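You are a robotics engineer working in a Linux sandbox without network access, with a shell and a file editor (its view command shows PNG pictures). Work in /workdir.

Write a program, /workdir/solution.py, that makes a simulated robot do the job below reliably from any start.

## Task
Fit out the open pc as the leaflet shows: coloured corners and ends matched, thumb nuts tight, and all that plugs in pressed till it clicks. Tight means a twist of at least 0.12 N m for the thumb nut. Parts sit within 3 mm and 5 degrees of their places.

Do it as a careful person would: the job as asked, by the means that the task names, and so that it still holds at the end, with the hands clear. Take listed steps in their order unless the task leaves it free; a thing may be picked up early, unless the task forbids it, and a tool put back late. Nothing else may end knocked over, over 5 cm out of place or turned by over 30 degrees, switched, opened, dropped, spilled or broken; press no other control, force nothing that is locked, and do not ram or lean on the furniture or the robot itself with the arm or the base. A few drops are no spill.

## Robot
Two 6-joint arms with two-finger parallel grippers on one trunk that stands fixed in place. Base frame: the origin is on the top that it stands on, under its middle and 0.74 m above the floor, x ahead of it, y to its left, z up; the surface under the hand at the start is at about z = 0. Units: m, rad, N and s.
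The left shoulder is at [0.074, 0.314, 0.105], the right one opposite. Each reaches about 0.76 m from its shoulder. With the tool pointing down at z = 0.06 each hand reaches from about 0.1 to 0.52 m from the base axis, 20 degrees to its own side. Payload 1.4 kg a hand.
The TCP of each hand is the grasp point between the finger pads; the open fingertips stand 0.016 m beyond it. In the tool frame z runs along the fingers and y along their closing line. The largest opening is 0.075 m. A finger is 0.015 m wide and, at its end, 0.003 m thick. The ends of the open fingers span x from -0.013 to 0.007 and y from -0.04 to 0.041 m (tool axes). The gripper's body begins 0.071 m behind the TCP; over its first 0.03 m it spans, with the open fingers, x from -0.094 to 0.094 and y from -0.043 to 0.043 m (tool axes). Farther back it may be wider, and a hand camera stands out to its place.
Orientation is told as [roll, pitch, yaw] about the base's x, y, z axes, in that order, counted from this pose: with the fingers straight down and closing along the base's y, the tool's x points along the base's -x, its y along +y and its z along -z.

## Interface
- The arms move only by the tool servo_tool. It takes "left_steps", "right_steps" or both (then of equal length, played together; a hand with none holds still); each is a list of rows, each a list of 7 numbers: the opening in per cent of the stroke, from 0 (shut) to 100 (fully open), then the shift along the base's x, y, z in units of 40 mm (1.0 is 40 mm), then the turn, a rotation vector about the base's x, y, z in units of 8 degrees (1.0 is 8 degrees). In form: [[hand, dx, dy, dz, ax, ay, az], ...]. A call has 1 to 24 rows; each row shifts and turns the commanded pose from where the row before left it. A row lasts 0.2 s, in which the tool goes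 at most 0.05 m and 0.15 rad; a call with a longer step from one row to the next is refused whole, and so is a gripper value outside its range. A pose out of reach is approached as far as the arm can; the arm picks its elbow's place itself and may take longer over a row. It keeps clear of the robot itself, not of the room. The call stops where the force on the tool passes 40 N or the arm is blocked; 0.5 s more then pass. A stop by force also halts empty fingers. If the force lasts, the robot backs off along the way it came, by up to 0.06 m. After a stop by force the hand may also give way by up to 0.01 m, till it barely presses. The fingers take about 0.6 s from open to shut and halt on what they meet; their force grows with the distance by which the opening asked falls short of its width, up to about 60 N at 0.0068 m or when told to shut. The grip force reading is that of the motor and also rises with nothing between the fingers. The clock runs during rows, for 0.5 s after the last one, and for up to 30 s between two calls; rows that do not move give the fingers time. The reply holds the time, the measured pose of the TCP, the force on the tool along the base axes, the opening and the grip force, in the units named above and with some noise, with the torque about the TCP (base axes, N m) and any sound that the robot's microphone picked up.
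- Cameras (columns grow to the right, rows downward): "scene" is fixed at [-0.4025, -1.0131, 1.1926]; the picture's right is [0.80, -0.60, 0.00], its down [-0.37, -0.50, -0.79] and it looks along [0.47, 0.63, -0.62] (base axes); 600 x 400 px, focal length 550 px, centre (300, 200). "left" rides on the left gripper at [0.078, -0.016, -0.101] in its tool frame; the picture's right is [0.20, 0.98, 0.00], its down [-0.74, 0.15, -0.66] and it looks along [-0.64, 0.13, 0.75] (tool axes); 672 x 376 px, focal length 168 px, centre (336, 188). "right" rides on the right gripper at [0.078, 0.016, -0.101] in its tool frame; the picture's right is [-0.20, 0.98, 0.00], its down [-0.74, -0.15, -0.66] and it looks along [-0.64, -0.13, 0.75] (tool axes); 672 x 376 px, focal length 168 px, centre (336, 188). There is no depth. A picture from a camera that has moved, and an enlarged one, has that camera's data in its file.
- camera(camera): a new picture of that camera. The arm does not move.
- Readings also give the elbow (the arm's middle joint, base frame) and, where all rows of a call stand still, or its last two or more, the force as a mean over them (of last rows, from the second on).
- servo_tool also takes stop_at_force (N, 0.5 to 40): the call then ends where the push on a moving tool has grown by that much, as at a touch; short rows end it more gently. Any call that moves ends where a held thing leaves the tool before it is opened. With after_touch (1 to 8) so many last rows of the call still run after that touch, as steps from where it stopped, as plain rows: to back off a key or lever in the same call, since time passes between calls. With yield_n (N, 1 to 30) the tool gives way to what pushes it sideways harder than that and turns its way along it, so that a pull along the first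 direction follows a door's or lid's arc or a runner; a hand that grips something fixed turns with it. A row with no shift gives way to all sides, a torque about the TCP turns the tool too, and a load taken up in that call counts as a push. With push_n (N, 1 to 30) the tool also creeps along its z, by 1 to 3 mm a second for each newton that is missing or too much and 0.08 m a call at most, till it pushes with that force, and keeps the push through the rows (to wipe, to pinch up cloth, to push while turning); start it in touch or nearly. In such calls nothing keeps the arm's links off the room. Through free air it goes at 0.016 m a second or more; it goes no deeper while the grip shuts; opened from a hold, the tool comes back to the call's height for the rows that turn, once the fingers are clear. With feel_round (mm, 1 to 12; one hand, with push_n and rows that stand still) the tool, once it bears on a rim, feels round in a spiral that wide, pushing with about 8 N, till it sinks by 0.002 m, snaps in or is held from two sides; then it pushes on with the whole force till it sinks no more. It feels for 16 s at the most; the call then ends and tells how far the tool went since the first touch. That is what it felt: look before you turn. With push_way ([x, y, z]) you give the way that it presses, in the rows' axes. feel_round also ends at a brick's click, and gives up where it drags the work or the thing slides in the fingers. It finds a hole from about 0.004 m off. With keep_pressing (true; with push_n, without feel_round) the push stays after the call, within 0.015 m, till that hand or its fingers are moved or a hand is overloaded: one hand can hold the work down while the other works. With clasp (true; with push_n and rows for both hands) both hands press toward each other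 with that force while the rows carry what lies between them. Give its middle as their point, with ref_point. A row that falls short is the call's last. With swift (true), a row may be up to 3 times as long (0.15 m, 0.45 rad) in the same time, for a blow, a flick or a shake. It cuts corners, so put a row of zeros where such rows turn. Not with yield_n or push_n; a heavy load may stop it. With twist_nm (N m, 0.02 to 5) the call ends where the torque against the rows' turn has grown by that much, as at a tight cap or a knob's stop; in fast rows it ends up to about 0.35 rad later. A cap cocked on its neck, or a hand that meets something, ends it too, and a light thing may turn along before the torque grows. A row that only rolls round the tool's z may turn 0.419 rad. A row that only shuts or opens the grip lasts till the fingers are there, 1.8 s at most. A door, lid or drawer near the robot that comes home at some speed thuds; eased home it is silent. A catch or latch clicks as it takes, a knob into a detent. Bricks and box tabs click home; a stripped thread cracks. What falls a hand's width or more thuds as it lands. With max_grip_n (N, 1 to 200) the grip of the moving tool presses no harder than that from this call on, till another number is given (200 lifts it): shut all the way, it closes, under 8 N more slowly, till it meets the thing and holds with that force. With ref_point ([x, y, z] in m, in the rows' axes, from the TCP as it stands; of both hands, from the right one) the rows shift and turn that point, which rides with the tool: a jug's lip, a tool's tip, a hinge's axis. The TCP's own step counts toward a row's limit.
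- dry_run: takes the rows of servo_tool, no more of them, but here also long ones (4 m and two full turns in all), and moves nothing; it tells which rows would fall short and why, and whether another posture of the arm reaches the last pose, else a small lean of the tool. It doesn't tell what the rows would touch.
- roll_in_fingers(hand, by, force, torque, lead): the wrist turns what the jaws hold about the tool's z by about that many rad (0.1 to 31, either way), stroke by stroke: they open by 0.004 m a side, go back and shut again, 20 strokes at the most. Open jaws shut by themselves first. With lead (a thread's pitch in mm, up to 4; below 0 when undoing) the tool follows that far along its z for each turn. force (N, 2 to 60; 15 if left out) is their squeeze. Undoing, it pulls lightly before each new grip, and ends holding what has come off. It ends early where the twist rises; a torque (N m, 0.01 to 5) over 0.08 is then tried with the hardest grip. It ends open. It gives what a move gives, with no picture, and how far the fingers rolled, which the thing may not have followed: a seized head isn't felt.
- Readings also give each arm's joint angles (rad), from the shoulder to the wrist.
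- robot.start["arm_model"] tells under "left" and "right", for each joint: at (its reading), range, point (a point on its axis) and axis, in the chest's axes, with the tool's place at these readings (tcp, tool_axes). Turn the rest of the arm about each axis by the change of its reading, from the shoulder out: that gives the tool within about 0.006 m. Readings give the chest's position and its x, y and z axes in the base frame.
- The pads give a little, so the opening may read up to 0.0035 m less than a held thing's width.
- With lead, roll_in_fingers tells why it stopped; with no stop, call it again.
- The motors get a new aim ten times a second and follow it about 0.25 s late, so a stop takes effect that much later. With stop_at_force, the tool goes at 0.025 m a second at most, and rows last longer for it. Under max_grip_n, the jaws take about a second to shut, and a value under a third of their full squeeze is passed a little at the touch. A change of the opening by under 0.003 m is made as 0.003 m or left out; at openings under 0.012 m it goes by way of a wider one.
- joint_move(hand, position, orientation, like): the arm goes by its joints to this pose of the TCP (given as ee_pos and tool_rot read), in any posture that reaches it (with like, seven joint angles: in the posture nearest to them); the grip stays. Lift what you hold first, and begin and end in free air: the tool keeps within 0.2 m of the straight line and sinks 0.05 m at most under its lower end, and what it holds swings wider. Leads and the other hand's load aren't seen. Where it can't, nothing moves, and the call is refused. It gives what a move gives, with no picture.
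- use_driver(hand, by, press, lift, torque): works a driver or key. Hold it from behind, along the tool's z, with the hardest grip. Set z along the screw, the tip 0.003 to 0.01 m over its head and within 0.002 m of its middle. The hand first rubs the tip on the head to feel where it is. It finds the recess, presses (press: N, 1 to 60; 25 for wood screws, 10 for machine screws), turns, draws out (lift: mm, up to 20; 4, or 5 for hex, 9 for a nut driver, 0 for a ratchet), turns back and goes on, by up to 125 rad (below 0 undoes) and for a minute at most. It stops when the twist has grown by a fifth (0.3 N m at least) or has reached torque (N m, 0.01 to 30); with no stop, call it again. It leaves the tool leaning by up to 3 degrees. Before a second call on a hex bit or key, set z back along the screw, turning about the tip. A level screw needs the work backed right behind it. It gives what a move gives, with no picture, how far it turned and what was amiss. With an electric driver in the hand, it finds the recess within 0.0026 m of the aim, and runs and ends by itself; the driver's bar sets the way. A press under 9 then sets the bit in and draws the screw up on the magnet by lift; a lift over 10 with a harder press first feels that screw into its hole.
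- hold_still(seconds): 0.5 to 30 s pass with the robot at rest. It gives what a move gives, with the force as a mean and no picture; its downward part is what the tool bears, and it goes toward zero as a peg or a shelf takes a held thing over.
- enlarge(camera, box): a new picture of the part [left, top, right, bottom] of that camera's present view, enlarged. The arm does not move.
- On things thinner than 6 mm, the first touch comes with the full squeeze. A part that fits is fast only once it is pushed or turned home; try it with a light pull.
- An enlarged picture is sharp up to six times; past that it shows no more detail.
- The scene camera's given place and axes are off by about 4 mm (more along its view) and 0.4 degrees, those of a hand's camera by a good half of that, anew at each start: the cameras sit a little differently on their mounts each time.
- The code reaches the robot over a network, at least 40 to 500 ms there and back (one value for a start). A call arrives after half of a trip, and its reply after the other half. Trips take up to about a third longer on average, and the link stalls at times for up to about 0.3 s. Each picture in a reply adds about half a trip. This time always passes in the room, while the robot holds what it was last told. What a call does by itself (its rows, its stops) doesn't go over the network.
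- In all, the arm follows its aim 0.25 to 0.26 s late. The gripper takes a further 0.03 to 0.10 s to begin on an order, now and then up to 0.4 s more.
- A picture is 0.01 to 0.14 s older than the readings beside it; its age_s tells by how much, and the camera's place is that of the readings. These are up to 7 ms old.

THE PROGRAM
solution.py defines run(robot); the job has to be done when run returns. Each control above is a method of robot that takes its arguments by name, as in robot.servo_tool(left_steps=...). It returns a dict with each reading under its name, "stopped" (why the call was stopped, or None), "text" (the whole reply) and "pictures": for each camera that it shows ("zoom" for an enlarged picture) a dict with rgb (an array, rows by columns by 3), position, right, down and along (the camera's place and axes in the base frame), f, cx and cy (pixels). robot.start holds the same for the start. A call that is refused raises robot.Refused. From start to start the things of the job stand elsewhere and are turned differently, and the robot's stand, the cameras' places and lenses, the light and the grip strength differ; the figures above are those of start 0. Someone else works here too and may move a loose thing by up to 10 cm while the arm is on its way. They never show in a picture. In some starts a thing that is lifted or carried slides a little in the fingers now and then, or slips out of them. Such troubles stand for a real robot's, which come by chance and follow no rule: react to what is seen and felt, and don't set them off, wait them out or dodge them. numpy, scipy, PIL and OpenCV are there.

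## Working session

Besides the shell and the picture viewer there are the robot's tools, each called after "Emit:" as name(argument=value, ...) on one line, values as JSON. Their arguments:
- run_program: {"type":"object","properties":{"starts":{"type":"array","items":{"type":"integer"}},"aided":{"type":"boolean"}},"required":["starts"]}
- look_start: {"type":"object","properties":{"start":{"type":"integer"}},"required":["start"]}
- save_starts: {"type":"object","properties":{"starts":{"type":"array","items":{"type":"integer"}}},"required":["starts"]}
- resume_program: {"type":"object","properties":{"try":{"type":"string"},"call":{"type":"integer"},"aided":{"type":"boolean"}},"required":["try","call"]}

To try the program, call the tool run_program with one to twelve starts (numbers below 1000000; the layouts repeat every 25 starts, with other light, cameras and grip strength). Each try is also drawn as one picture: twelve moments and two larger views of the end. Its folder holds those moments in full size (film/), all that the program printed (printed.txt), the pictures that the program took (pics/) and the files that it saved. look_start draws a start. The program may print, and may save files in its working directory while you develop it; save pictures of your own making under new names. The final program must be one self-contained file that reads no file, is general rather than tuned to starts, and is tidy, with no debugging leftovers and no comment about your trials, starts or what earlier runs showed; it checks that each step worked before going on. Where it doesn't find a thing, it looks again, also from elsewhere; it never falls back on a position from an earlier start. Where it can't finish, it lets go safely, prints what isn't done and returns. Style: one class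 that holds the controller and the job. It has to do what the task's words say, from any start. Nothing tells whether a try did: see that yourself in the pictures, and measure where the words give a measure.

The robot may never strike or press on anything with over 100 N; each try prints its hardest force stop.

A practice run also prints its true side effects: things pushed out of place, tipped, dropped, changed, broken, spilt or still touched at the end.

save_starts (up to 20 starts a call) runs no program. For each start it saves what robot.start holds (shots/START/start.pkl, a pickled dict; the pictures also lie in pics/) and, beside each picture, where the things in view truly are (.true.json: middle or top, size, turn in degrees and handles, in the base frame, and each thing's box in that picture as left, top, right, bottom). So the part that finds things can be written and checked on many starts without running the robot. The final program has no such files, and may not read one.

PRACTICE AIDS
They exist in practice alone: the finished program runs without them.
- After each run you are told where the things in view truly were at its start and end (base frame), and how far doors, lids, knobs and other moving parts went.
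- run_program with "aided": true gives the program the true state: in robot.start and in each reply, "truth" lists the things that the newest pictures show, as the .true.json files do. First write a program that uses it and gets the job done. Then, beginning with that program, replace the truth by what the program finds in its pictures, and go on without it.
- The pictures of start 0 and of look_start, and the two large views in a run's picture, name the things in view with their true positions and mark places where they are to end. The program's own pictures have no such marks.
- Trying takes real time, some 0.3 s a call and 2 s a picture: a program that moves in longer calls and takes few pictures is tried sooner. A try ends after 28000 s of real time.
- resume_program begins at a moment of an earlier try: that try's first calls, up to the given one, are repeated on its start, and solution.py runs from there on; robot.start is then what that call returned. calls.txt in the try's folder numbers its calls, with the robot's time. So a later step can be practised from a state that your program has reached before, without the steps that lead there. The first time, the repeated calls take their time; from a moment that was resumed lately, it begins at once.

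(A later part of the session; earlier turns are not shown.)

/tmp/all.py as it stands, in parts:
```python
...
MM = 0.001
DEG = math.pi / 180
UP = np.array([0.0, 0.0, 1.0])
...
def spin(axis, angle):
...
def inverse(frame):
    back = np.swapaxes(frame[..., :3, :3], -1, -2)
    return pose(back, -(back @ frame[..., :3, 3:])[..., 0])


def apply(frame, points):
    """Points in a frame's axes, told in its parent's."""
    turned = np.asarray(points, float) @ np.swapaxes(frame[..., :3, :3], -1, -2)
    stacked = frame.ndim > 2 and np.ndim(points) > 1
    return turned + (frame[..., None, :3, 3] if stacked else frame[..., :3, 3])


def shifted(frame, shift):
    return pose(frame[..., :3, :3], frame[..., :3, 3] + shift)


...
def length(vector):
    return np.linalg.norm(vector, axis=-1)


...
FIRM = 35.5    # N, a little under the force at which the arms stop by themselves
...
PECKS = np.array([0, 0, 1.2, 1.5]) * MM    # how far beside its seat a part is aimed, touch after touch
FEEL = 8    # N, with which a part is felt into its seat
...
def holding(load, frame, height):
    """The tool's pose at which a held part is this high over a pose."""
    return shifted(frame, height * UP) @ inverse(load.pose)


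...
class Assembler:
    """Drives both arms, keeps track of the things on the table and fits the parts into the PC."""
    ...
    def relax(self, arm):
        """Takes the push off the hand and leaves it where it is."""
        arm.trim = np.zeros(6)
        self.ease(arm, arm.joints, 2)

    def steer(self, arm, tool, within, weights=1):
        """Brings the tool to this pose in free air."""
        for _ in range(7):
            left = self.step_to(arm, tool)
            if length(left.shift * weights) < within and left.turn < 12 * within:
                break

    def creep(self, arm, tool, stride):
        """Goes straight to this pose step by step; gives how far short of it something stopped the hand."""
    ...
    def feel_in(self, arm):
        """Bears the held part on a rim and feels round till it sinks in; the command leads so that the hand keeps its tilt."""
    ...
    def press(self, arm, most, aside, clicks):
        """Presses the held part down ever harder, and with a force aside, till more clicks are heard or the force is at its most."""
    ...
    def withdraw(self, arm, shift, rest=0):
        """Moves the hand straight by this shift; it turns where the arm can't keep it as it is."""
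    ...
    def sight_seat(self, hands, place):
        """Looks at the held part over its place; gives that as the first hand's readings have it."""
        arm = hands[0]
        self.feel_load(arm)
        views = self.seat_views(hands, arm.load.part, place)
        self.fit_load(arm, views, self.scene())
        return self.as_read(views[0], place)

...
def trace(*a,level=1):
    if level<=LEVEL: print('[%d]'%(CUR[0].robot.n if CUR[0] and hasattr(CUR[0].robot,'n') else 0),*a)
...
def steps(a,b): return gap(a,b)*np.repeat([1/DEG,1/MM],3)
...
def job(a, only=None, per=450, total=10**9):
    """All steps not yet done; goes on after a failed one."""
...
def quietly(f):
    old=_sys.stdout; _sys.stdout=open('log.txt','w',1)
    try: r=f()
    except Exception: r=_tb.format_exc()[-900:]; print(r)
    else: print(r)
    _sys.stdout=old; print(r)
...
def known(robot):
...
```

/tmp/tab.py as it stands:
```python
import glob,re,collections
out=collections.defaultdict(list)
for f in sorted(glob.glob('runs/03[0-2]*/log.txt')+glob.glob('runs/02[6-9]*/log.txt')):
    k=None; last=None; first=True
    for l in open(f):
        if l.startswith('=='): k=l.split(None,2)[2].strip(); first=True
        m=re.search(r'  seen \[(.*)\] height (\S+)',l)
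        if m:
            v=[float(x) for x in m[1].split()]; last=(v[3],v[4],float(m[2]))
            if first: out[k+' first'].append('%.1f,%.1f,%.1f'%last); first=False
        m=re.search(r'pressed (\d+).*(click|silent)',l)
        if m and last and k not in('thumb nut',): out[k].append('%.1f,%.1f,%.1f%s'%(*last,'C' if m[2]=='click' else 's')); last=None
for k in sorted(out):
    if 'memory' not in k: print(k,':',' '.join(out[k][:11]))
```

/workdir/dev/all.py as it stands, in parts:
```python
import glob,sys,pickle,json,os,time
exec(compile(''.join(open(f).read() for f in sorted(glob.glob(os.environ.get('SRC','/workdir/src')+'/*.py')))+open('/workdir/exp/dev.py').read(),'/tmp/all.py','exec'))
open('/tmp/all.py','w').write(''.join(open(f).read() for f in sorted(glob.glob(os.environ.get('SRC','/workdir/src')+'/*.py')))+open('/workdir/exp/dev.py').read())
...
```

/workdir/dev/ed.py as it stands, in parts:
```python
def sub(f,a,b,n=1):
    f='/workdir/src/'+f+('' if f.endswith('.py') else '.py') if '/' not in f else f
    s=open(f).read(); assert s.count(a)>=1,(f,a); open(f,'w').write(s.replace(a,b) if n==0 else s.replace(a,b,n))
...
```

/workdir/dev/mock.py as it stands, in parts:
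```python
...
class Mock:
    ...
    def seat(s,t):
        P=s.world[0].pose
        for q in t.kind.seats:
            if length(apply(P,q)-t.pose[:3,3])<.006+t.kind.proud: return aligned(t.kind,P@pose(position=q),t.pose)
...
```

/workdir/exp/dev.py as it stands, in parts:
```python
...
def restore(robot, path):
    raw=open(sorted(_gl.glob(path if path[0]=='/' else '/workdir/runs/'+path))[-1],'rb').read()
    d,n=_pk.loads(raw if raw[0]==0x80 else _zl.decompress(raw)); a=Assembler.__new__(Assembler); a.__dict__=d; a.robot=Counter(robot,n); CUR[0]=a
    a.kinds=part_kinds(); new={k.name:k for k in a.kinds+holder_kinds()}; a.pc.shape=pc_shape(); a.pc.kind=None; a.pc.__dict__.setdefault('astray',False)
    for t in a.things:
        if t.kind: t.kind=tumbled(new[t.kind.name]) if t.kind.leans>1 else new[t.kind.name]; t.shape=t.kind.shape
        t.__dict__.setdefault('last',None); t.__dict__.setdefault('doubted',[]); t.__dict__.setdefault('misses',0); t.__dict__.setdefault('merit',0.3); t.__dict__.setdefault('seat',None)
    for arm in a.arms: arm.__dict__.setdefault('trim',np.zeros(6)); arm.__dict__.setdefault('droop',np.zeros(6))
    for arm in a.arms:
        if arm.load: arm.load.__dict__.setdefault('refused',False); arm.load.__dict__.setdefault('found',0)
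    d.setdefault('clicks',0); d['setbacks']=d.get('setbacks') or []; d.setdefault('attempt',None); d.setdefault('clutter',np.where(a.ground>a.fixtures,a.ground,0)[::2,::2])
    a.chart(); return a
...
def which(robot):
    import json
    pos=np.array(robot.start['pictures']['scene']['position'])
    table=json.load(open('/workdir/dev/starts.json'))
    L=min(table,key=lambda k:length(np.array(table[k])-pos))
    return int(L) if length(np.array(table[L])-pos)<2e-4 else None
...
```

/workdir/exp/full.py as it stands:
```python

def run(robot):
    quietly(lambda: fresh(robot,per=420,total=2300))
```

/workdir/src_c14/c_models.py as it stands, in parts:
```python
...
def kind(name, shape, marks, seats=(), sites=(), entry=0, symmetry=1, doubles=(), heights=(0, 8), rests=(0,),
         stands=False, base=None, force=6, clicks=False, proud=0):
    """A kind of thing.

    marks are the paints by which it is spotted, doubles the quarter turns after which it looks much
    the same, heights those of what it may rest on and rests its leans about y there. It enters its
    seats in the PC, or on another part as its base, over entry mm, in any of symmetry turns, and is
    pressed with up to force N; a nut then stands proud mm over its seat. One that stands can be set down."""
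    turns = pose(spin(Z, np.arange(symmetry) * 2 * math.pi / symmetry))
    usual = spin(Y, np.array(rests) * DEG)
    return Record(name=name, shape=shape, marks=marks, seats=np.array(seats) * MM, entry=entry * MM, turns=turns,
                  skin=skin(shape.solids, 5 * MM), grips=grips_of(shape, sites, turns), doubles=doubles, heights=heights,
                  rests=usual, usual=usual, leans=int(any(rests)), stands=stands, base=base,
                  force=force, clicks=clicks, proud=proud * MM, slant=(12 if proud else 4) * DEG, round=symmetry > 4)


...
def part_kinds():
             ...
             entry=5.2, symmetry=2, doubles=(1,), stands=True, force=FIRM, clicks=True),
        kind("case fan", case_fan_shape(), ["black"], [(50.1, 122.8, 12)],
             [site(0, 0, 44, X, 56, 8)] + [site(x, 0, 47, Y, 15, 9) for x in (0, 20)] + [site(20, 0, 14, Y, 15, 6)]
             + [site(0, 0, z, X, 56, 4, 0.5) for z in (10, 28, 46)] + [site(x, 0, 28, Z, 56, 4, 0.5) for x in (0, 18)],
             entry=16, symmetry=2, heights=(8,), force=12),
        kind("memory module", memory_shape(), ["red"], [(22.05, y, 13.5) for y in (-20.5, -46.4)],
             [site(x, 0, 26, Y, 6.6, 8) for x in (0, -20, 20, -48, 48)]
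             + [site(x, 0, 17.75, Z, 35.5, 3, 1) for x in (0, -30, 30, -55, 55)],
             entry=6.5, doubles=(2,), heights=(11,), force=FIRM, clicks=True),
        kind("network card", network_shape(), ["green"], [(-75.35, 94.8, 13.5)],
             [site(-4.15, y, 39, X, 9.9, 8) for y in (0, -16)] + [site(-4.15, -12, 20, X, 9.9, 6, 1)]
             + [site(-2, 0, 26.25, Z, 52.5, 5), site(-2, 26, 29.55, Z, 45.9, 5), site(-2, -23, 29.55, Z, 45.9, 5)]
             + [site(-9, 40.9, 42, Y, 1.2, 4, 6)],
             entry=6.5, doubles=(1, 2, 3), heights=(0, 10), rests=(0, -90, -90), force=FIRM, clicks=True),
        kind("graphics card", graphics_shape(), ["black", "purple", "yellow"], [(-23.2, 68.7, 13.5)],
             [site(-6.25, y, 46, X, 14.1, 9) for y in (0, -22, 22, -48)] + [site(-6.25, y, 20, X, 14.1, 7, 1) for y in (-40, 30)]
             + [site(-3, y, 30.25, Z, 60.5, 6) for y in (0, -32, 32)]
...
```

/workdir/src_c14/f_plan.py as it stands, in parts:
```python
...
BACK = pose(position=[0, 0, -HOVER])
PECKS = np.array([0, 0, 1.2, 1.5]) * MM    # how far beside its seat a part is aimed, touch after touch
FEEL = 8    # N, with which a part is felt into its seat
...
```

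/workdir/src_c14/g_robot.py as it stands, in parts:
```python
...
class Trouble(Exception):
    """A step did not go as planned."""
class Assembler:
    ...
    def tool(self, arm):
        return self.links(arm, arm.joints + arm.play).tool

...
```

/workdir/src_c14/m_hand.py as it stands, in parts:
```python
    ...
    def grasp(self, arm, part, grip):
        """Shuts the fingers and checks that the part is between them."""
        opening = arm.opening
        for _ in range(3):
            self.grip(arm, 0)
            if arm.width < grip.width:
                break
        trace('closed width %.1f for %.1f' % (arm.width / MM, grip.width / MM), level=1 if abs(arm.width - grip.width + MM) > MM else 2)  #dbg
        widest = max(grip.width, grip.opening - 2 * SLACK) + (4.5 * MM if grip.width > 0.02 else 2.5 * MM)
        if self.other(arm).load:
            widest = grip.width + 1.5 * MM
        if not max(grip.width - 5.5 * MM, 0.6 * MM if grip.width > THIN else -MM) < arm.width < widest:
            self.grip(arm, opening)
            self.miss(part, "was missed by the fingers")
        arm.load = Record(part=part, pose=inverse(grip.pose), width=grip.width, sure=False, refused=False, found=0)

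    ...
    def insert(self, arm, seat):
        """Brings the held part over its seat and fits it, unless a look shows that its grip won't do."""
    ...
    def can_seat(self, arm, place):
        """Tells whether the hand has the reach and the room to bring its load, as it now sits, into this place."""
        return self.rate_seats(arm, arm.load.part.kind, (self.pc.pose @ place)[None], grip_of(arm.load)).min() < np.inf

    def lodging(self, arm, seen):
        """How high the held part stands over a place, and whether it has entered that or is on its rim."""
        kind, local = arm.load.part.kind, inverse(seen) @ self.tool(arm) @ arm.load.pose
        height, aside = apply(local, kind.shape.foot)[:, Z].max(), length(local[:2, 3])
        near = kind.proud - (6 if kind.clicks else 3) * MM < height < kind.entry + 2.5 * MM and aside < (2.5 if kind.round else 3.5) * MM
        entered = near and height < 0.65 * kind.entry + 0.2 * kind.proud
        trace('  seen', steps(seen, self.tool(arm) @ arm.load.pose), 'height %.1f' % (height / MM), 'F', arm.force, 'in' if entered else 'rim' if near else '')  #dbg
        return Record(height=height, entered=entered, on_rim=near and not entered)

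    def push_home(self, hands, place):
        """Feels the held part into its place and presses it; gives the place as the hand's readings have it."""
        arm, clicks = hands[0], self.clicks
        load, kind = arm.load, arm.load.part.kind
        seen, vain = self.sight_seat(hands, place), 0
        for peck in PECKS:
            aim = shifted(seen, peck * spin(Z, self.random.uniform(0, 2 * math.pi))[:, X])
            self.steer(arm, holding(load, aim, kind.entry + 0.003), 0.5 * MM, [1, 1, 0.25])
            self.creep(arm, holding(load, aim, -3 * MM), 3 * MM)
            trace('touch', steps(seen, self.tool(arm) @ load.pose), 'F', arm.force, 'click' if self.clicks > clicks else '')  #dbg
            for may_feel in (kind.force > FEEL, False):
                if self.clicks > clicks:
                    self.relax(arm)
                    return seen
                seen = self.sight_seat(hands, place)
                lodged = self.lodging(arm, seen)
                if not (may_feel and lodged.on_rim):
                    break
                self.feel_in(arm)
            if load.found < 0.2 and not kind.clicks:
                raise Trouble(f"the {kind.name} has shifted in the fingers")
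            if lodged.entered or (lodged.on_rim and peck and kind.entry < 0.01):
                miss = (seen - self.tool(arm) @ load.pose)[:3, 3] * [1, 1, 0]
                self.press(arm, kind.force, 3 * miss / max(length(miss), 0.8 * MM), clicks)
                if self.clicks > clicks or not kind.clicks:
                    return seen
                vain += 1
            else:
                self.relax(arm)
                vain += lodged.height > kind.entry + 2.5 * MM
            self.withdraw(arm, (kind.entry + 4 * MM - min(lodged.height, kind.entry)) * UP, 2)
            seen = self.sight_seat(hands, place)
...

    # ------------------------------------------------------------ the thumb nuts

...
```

```bash
cd /workdir; cat dev/ed.py; cat > /tmp/e1.py <<'EOF'
import sys; sys.path.insert(0,'/workdir/dev')
from ed import sub
s=open('/workdir/src/m_hand.py').read()
i=s.index('    def lodging('); j=s.index('    # ------------------------------------------------------------ the thumb nuts')
new='''    def lodging(self, arm, seen):
        """How high the held part stands over a place, whether it has entered that or is on its rim, and whether it would jam."""
        kind, local = arm.load.part.kind, inverse(seen) @ self.tool(arm) @ arm.load.pose
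        height, aside = apply(local, kind.shape.foot)[:, Z].max(), length(local[:2, 3])
        near = kind.proud - (6 if kind.clicks else 3) * MM < height < kind.entry + 2.5 * MM and aside < (2.5 if kind.round else 3.5) * MM
        entered = near and height < 0.65 * kind.entry + 0.2 * kind.proud
        trace('  seen', steps(seen, self.tool(arm) @ arm.load.pose), 'height %.1f' % (height / MM), 'F', arm.force, 'in' if entered else 'rim' if near else '')  #dbg
        return Record(height=height, entered=entered, on_rim=near and not entered, askew=abs(local[X, 3]) > kind.snug)

    def touch_down(self, hands, place, seen, peck):
        """Lowers the held part till it touches and learns how it drifts on the way; gives its place as it is seen then."""
        arm, load, clicks = hands[0], hands[0].load, self.clicks
        kind, beside = load.part.kind, lambda frame: (self.tool(arm) @ load.pose - frame)[:3, 3] * [1, 1, 0]
        peck = peck * spin(Z, self.random.uniform(0, 2 * math.pi))[:, X]
        peck[X] = np.clip(peck[X], -kind.snug / 2, kind.snug / 2)
        aim = shifted(seen, seen[:3, :3] @ peck - load.drift)
        self.steer(arm, holding(load, aim, kind.entry + 0.003), 0.5 * MM, [1, 1, 0.25])
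        self.creep(arm, holding(load, aim, -3 * MM), 3 * MM)
        trace('touch', steps(seen, self.tool(arm) @ load.pose), 'F', arm.force, 'drift', load.drift / MM, 'click' if self.clicks > clicks else '')  #dbg
        if self.clicks > clicks:
            return seen
        drift = beside(aim) - beside(seen) / 2
        seen = self.sight_seat(hands, place)
        load.drift = np.clip(0.4 * load.drift + 0.6 * (drift + beside(seen) / 2), -2.5 * MM, 2.5 * MM)
        return seen

    def push_home(self, hands, place):
        """Feels the held part into its place and presses it; gives the place as the hand's readings have it."""
        arm, load, clicks, vain = hands[0], hands[0].load, self.clicks, 0
        kind, seen = load.part.kind, self.sight_seat(hands, place)
        for peck in PECKS:
            seen = self.touch_down(hands, place, seen, peck)
            lodged = self.lodging(arm, seen)
            if self.clicks <= clicks and kind.force > FEEL and lodged.on_rim and (peck or not lodged.askew):
                self.feel_in(arm)
                if self.clicks <= clicks:
                    seen = self.sight_seat(hands, place)
                    lodged = self.lodging(arm, seen)
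            if self.clicks > clicks:
                break
            if load.found < 0.2 and not kind.clicks:
                raise Trouble(f"the {kind.name} has shifted in the fingers")
            if lodged.entered or (lodged.on_rim and peck and kind.entry < 0.01):
                miss = (seen - self.tool(arm) @ load.pose)[:3, 3] * [1, 1, 0]
                self.press(arm, kind.force, 3 * miss / max(length(miss), 0.8 * MM), clicks)
                if self.clicks > clicks or not kind.clicks:
                    return seen
                vain += 1
            else:
                self.relax(arm)
                vain += lodged.height > kind.entry + 2.5 * MM
            self.withdraw(arm, (kind.entry + 4 * MM - min(lodged.height, kind.entry)) * UP, 2)
            if self.clicks <= clicks:
                seen = self.sight_seat(hands, place)
            if self.clicks > clicks or vain > 1 or not self.can_seat(arm, place):
                break
        if self.clicks <= clicks:
            load.refused = True
            raise Trouble(f"the {kind.name} does not go home")
        self.press(arm, 2 * FEEL, np.zeros(3), self.clicks)
        return seen

'''
open('/workdir/src/m_hand.py','w').write(s[:i]+new+s[j:])
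sub('m_hand',"sure=False, refused=False, found=0)","sure=False, refused=False, found=0,\n                          drift=np.zeros(3))")
sub('f_plan',"[0, 0, 1.2, 1.5]","[0, 0, 0, 1.2, 1.5]")
sub('c_models',"clicks=False, proud=0):","clicks=False, proud=0, snug=math.inf):")
sub('c_models',"""a nut then stands proud mm over its seat. One that stands can be set down.\"\"\"""","""a nut then stands proud mm over its seat. It jams where it enters
    more than snug mm off along its x. One that stands can be set down.\"\"\"""")
sub('c_models',"force=force, clicks=clicks, proud=proud * MM, slant=(12 if proud else 4) * DEG, round=symmetry > 4)","force=force, clicks=clicks, proud=proud * MM, snug=snug * MM, slant=(12 if proud else 4) * DEG,\n                  round=symmetry > 4)")
sub('c_models',"entry=6.5, doubles=(2,), heights=(11,), force=FIRM, clicks=True)","entry=6.5, doubles=(2,), heights=(11,), force=FIRM, clicks=True, snug=0.65)")
EOF
python3 /tmp/e1.py; grep -n "clicks" src/g_robot.py | cut -c1-200; grep -n "Record(part=" src/*.py | cut -c1-200; grep -n "FIRM =" src/*.py; cat /tmp/m1.py | head -60 | cut -c1-200
```

```text
def sub(f,a,b,n=1):
    f='/workdir/src/'+f+('' if f.endswith('.py') else '.py') if '/' not in f else f
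    s=open(f).read(); assert s.count(a)>=1,(f,a); open(f,'w').write(s.replace(a,b) if n==0 else s.replace(a,b,n))
def between(f,a,b,new):
    f='/workdir/src/'+f+('' if f.endswith('.py') else '.py') if '/' not in f else f
    s=open(f).read(); i=s.index(a); j=s.index(b,i+1) if b else len(s); open(f,'w').write(s[:i]+new+s[j:])
17:        self.clicks = 0    # heard so far, less the pops of what came out again
48:        self.clicks += str(reply.get("heard")).count("snap") - str(reply.get("heard")).count("pop")
src/j_plan.py:224:        load = Record(part=kind, pose=inverse(held.pose))
src/m_hand.py:18:        arm.load = Record(part=part, pose=inverse(grip.pose), width=grip.width, sure=False, refused=False, found=0,
src/c_models.py:3:FIRM = 35.5    # N, a little under the force at which the arms stop by themselves
exec(open('/workdir/dev/mock.py').read())
os.makedirs('/tmp/mk',exist_ok=True); os.chdir('/tmp/mk')
a,m=mocked('043_start26/state_*stock.pkl'); print(job(a,[(6,0)],300,600))
```

```bash
cd /workdir; python3 - <<'EOF'
import sys; sys.path.insert(0,'/workdir/dev')
from ed import sub
sub('m_hand',"self.press(arm, 2 * FEEL, np.zeros(3), self.clicks)","self.press(arm, 0.6 * kind.force, np.zeros(3), self.clicks)")
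sub('/workdir/exp/dev.py',"arm.load.__dict__.setdefault('found',0)","arm.load.__dict__.setdefault('found',0); arm.load.__dict__.setdefault('drift',np.zeros(3))")
import json; print(sorted(map(int,json.load(open('dev/starts.json')))))
EOF
python3 /tmp/tc2.py | grep '^start' | cut -c1-60; ls dev; cat mk.sh; ./mk.sh exp/full.py; timeout 500 python3 /tmp/m1.py 2>&1 | tail -32 | cut -c1-170
```

```text
[0, 1, 2, 3, 4, 5, 6, 7, 8, 9, 10, 11, 12, 13, 14, 15, 16, 17, 18, 19, 20, 21, 22, 23, 24, 25, 26, 27, 28, 29, 30, 31, 32, 33, 34, 35, 36, 37, 38, 39, 40, 41, 43, 44]
start64 2.0 l1.4 [ 2.2 -0.4]>[ 3.3 -0.2] o | [ 3.  -0.3]>[3.
start64 2.3 l1.5 [1.8 1.5]>[3.  1.6] o | [2.5 0.9]>[2.2 2.5]
start65 2.0 r1.3 [2.  0.6]>[2.9 0.1] o | [0.1 0.5]>[0.2 0.4]
start67 2.0 r2.2 [-0.1  0.7]>[ 0.2 -3.1] o | [ 0.1 -0.7]>[ 4
start70 2.1 l2.1 [ 2.  -0.6]>[ 2.  -0.7] r | [0.3 0.2]>[-0. 
start72 2.2 r1.9 [-1.7 -1.1]>[-1.9 -0.5] r | [-2.7 -0.4]>[-3
start76 2.1 r1.2 [1.8 0.9]>[0.1 0.4] r | [0.6 0.9]>[0.  0.8]
start77 2.1 l1.3 [ 0.6 -0.4]>[ 1.8 -0.2] r | [2.4 0.2]>[-1.8
start79 2.2 r2.3 [ 1.5 -0.9]>[ 1.3 -1.9] r | [ 1.3 -0.5]>[ 2
start79 again r5.3 [ 1.  -1.1]>[ 1.  -1.8] r | [ 1.7 -0.6]>[
start80 2.1 r1.8 [1.5 1.7]>[1.9 2.8] o | [1.7 1.6]>[2.3 2.7]
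start81 2.0 l0.6 [-2.1  0.5]>[-1.7  1.2] r | [-0.4  0.2]>[-1
start81 again l4.1 [-1.6  0.6]>[-2.3  0. ] o | [-0.4  0.5]>[
start81 again l3.4 [-0.5 -0.1]>[ 1.5 -0.1] r | [0.5 1.2]>[0.
start84 2.2 l1.5 [ 1.4 -0.6]>[ 2.3 -1.6] o | [1.8 0. ]>[3.4 
all.py
ba.py
base.py
cov.py
cov.sh
det.py
ed.py
ff.py
fr.py
fr2.py
kin1.py
kin2.py
kin3.py
kin4.py
kin5.py
kin6.py
lg.sh
lib.py
mock.py
mont.py
mp.py
paint.py
pc_cams.pkl
pc_cams2.pkl
pf.py
pf2.py
pf3.py
pick.py
presses.py
raw.py
refit.py
reg.py
sec.sh
sh.py
st.py
starts.json
sv.py
t.py
tab.py
views.py
why.py
#!/bin/sh
cd /workdir; cat src/*.py exp/dev.py $1 > solution.py; python3 -m py_compile solution.py && python3 -m pyflakes solution.py 2>/dev/null | grep -v "imported but" | head
[12] plan memory module holds [1] ends [14.1  0.4] cost 9.9 right hand_over
[18]    register left found 0.68 [-0.   0.  -0.2] [-0.3 -0.6  0. ]
[18] load memory module views 2 found 0.78 width 5.6 [ 0.   0.   0.  -0.  -0.   0.1]
[22] offer found 0.66 [-0.3  0.   0.2 -1.  -0.2 -0.5]
[25] offer found 0.64 [-0.   0.  -0.  -0.  -0.  -0.1]
[33] load memory module views 1 found 0.70 width 5.7 [ 0.  -0.1  0.  -0.1  0.   0.2]
[33] plan memory module holds [1] ends [14.1  0.4] cost 5.4 left hand_over
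[39]    register right found 0.58 [0.  0.  0.1] [0.2 1.  0.1]
[39] load memory module views 2 found 0.78 width 5.7 [ 0.1  0.2  0.1 -0.3  0.   0.3]
[42] offer found 0.76 [ 0.1  0.1  0.  -0.5 -1.   0.1]
[46] offer found 0.76 [ 0.1  0.  -0.2  0.9  0.7  0.7]
[54] load memory module views 1 found 0.73 width 5.6 [ 0.  -0.1 -0.  -0.1  0.  -0.1]
[54] plan memory module holds [1] ends [14.1  0.4] cost 0.9 right insert
[62]    register right found 0.73 [-0.   0.   0.1] [-0.3  0.5 -0.2]
[63]    register left found 0.78 [ 0.   0.  -0.1] [-1.  -0.7 -0.3]
[63] load memory module views 2 found 0.83 width 5.6 [-0.  -0.1 -0.  -0.   0.  -0.1]
[65]    register right found 0.74 [0. 0. 0.] [-0.1  0.1 -0.2]
[66]    register left found 0.76 [ 0.   0.  -0.1] [-1.1 -0.7 -0.3]
[66] load memory module views 2 found 0.81 width 5.6 [ 0. -0. -0.  0.  0. -0.]
[71] HEARD snap
[71] touch [-0.  -0.  -0.   0.  -0.  -2.5] F [0 0 0] drift [0. 0. 0.] click
[71]   seen [-0.  -0.  -0.   0.  -0.  -2.5] height -2.5 F [0 0 0] in
[72]    press 8 moved [ -3.5  -3.8 -17.9] F [0 0 0]
[73]    press 16 moved [ -8.   -7.7 -35.6] F [0 0 0]
[74]    press 22 moved [-11.9 -10.9 -48.7] F [0 0 0]
[75]    press 27 moved [-15.6 -13.6 -59.4] F [0 0 0]
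[76]    press 31 moved [-18.8 -16.  -67.9] F [0 0 0]
[76] pressed 31 F [0 0 0] silent
[82] anchored [-0.  0. -0.  0. -0. -0.] F [0 0 0]
[86] anchored [ 0.  0. -0.  0.  0. -0.] F [0 0 0]
audit pct 50 90 99 [0. 0. 0. 0. 0. 0.]
RESULT 6.0:80 calls 87 time 0 cpu 28
```

```bash
cd /workdir; cat dev/tab.py; python3 dev/tab.py; python3 -c "
import json; print(sorted(map(int,json.load(open('dev/starts.json')))))"; ls runs/047_start82 | grep -v '^v' | head -40
```

```text
import re,sys,glob
rows={}
for f in sorted(glob.glob('/workdir/runs/'+sys.argv[1]+'*/log.txt')):
    s=f.split('start')[1].split('/')[0]
    for sec in open(f).read().split('== ')[1:]:
        name=sec.split('\n')[0][4:].strip()
        seen=re.findall(r'  seen \[(.*?)\] height (\S+)',sec); pr=re.findall(r'pressed (\d+) F \[.*?(\S+) *\] (\w+)',sec); se=re.findall(r'seated.*?found (\S+) \[(.*?)\]',sec)
        if seen: rows.setdefault(name,[]).append('%2s first %s h%s n%d | %s | %s'%(s,' '.join(seen[0][0].split()),seen[0][1],len(seen),'/'.join(pr[-1]) if pr else '', ' '.join(se[-1][1].split()) if se else ''))
for k,v in rows.items():
    if len(sys.argv)<3 or any(a in k for a in sys.argv[2:]): print(k); print('\n'.join(v[:12]))
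[0, 1, 2, 3, 4, 5, 6, 7, 8, 9, 10, 11, 12, 13, 14, 15, 16, 17, 18, 19, 20, 21, 22, 23, 24, 25, 26, 27, 28, 29, 30, 31, 32, 33, 34, 35, 36, 37, 38, 39, 40, 41, 43, 44]
calls.txt
film
film.png
log.txt
map.png
pics
printed.txt
raw.pk
solution.py
state_0119_stock.pkl
state_0216_after_0_0.pkl
state_0279_after_1_0.pkl
state_0408_after_2_0.pkl
state_0543_after_2_1.pkl
state_0664_after_2_2.pkl
state_0801_after_2_3.pkl
state_0884_after_3_0.pkl
state_0911_trouble.pkl
state_1019_after_4_0.pkl
state_1072_after_5_0.pkl
state_1256_trouble.pkl
state_1417_trouble.pkl
state_1512_after_6_0.pkl
state_1562_after_6_1.pkl
state_1680_after_7_0.pkl
state_1785_after_8_0.pkl
state_1836_after_9_0.pkl
state_1890_after_9_1.pkl
state_1952_after_10_0.pkl
stockviews.pkTraceback (most recent call last):
  File "/workdir/dev/tab.py", line 3, in <module>
    for f in sorted(glob.glob('/workdir/runs/'+sys.argv[1]+'*/log.txt')):
                                               ~~~~~~~~^^^
IndexError: list index out of range
```

```bash
cd /workdir; cat dev/st.py; ls runs/047_start82/pics | head -5; python3 - <<'EOF'
import json,glob
t=json.load(open('dev/starts.json')); print(t['44'])
for n in (44,82):
    f=sorted(glob.glob('runs/*_start%d/pics/*scene*.json'%n)); print(f[:2]); 
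    if f: print(open(f[0]).read()[:300])
EOF
```

```text
exec(open('/workdir/dev/all.py').read())
def stockviews(L):
    d=[g for r in ('034','033') for g in glob.glob('/workdir/runs/%s_start%d'%(r,L))][0]
    a=restore(Dummy(),d+'/state_*stock.pkl'); V=[]
    for v in pickle.load(open(d+'/stockviews.pk','rb')):
        v=Record(**v); v.arm=a.arms[v.arm=='right']; v.rgb=cv2.imdecode(v.rgb,1)
        v.own=[(s,f) for (s,_),f in zip(a.robot_scene(v.arm,v.tool),v.own)]; V.append(v)
    return a,V
def verdict(a,L):
    T=truth(L); out=[]; P=[t for t in a.things if t.kind and t.pose is not None]; used=set()
    mid=lambda t: apply(t.pose,[0,0,.005] if t.kind.proud else t.shape.middle)
    A=[];B=[]
    for t in P:
        c=np.array([u['centre'] for u in T if u['name'].endswith(t.kind.name)])
        if len(c) and len(t.kind.seats)==1 and length(c-mid(t)).min()<.06: A.append(mid(t)); B.append(c[length(c-mid(t)).argmin()])
    A=np.array(A);B=np.array(B); s=least_squares(lambda x:(apply(pose(spin(Z,x[0]),[x[1],x[2],0]),A)-B).ravel(),[0,0,0],loss='soft_l1',f_scale=.003).x; W=pose(spin(Z,s[0]),[s[1],s[2],0])
    mid=lambda t: apply(W@t.pose,[0,0,.005] if t.kind.proud else t.shape.middle)
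    for t in a.things:
        if t.kind and not len(t.kind.seats) and t.pose is not None: out.append('%s %d'%(t.kind.name[:3],math.atan2(t.pose[1,0],t.pose[0,0])/DEG)); continue
        if not t.kind: continue
        if t.pose is None: out.append(t.kind.name[:5]+' NONE'); continue
        c=[(length((np.array(u['centre'])-mid(t))[:2]),i) for i,u in enumerate(T) if u['name'].endswith(t.kind.name.replace(' holder',' foam holder')) and i not in used]
        e,i=min(c+[(9,-1)])
        if e<.022: used.add(i)
        if (e>.022 and len([u for u in T if u['name'].endswith(t.kind.name)])>=len(t.kind.seats)) or t.merit<.2: out.append('%s %.2f %s'%(t.kind.name[:5],t.merit,'ok' if e<.022 else '?%s'%np.round(mid(t)*1e3)))
    names=tuple(k.name for k in a.kinds)
    return ' | '.join(out+['MISS %s %s'%(u['name'],np.array(u['centre'])*1e3) for i,u in enumerate(T) if u['name'].endswith(names) and i not in used])
if __name__=='__main__':
  for L in map(int,sys.argv[1:]):
    a,V=stockviews(L); t=time.time(); a.clutter*=0; a.read_stock(V); print(L,verdict(a,L),'t%.0f'%(time.time()-t),flush=True)
    a.robot=Record(n=0); os.makedirs('/workdir/runs/x_start%d'%L,exist_ok=True); os.chdir('/workdir/runs/x_start%d'%L); save(a,'stock')
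000_left.json
000_left.png
000_right.json
000_right.png
000_scene.json
[-0.0793, -0.498, 0.8282]
['runs/042_start44/pics/000_scene.json']
{"position": [-0.0793, -0.498, 0.8282], "right": [0.7471, -0.6647, 0.0], "down": [-0.5244, -0.5893, -0.6146], "along": [0.4085, 0.4591, -0.7889], "f": 449.9, "cx": 300.0, "cy": 200.0, "age_s": 0.103}
['runs/047_start82/pics/000_scene.json']
{"position": [-0.0826, -0.4907, 0.8797], "right": [0.6667, -0.7453, 0.0], "down": [-0.5972, -0.5342, -0.5983], "along": [0.4459, 0.3989, -0.8013], "f": 460.6, "cx": 300.0, "cy": 200.0, "age_s": 0.116}
```

```bash
cd /workdir; python3 - <<'EOF'
import json,glob
t=json.load(open('dev/starts.json'))
for n in range(62,86):
    f=sorted(glob.glob('runs/*_start%d/pics/000_scene.json'%n)); t[str(n)]=json.load(open(f[0]))['position']
json.dump(t,open('dev/starts.json','w'))
EOF
cat > exp/t2.py <<'EOF'
def go(robot):
    a=known(robot)
    if a.start_no in (64,79,80,81,84,67):
        Assembler.tighten=lambda s,n: True
        return job(a,[0,1,2],260,470)
    return job(a,[6,(9,0),7],300,420)
def run(robot):
    quietly(lambda: go(robot))
EOF
./mk.sh exp/t2.py; cp -r src src_c15
```

```text
(no output)
```

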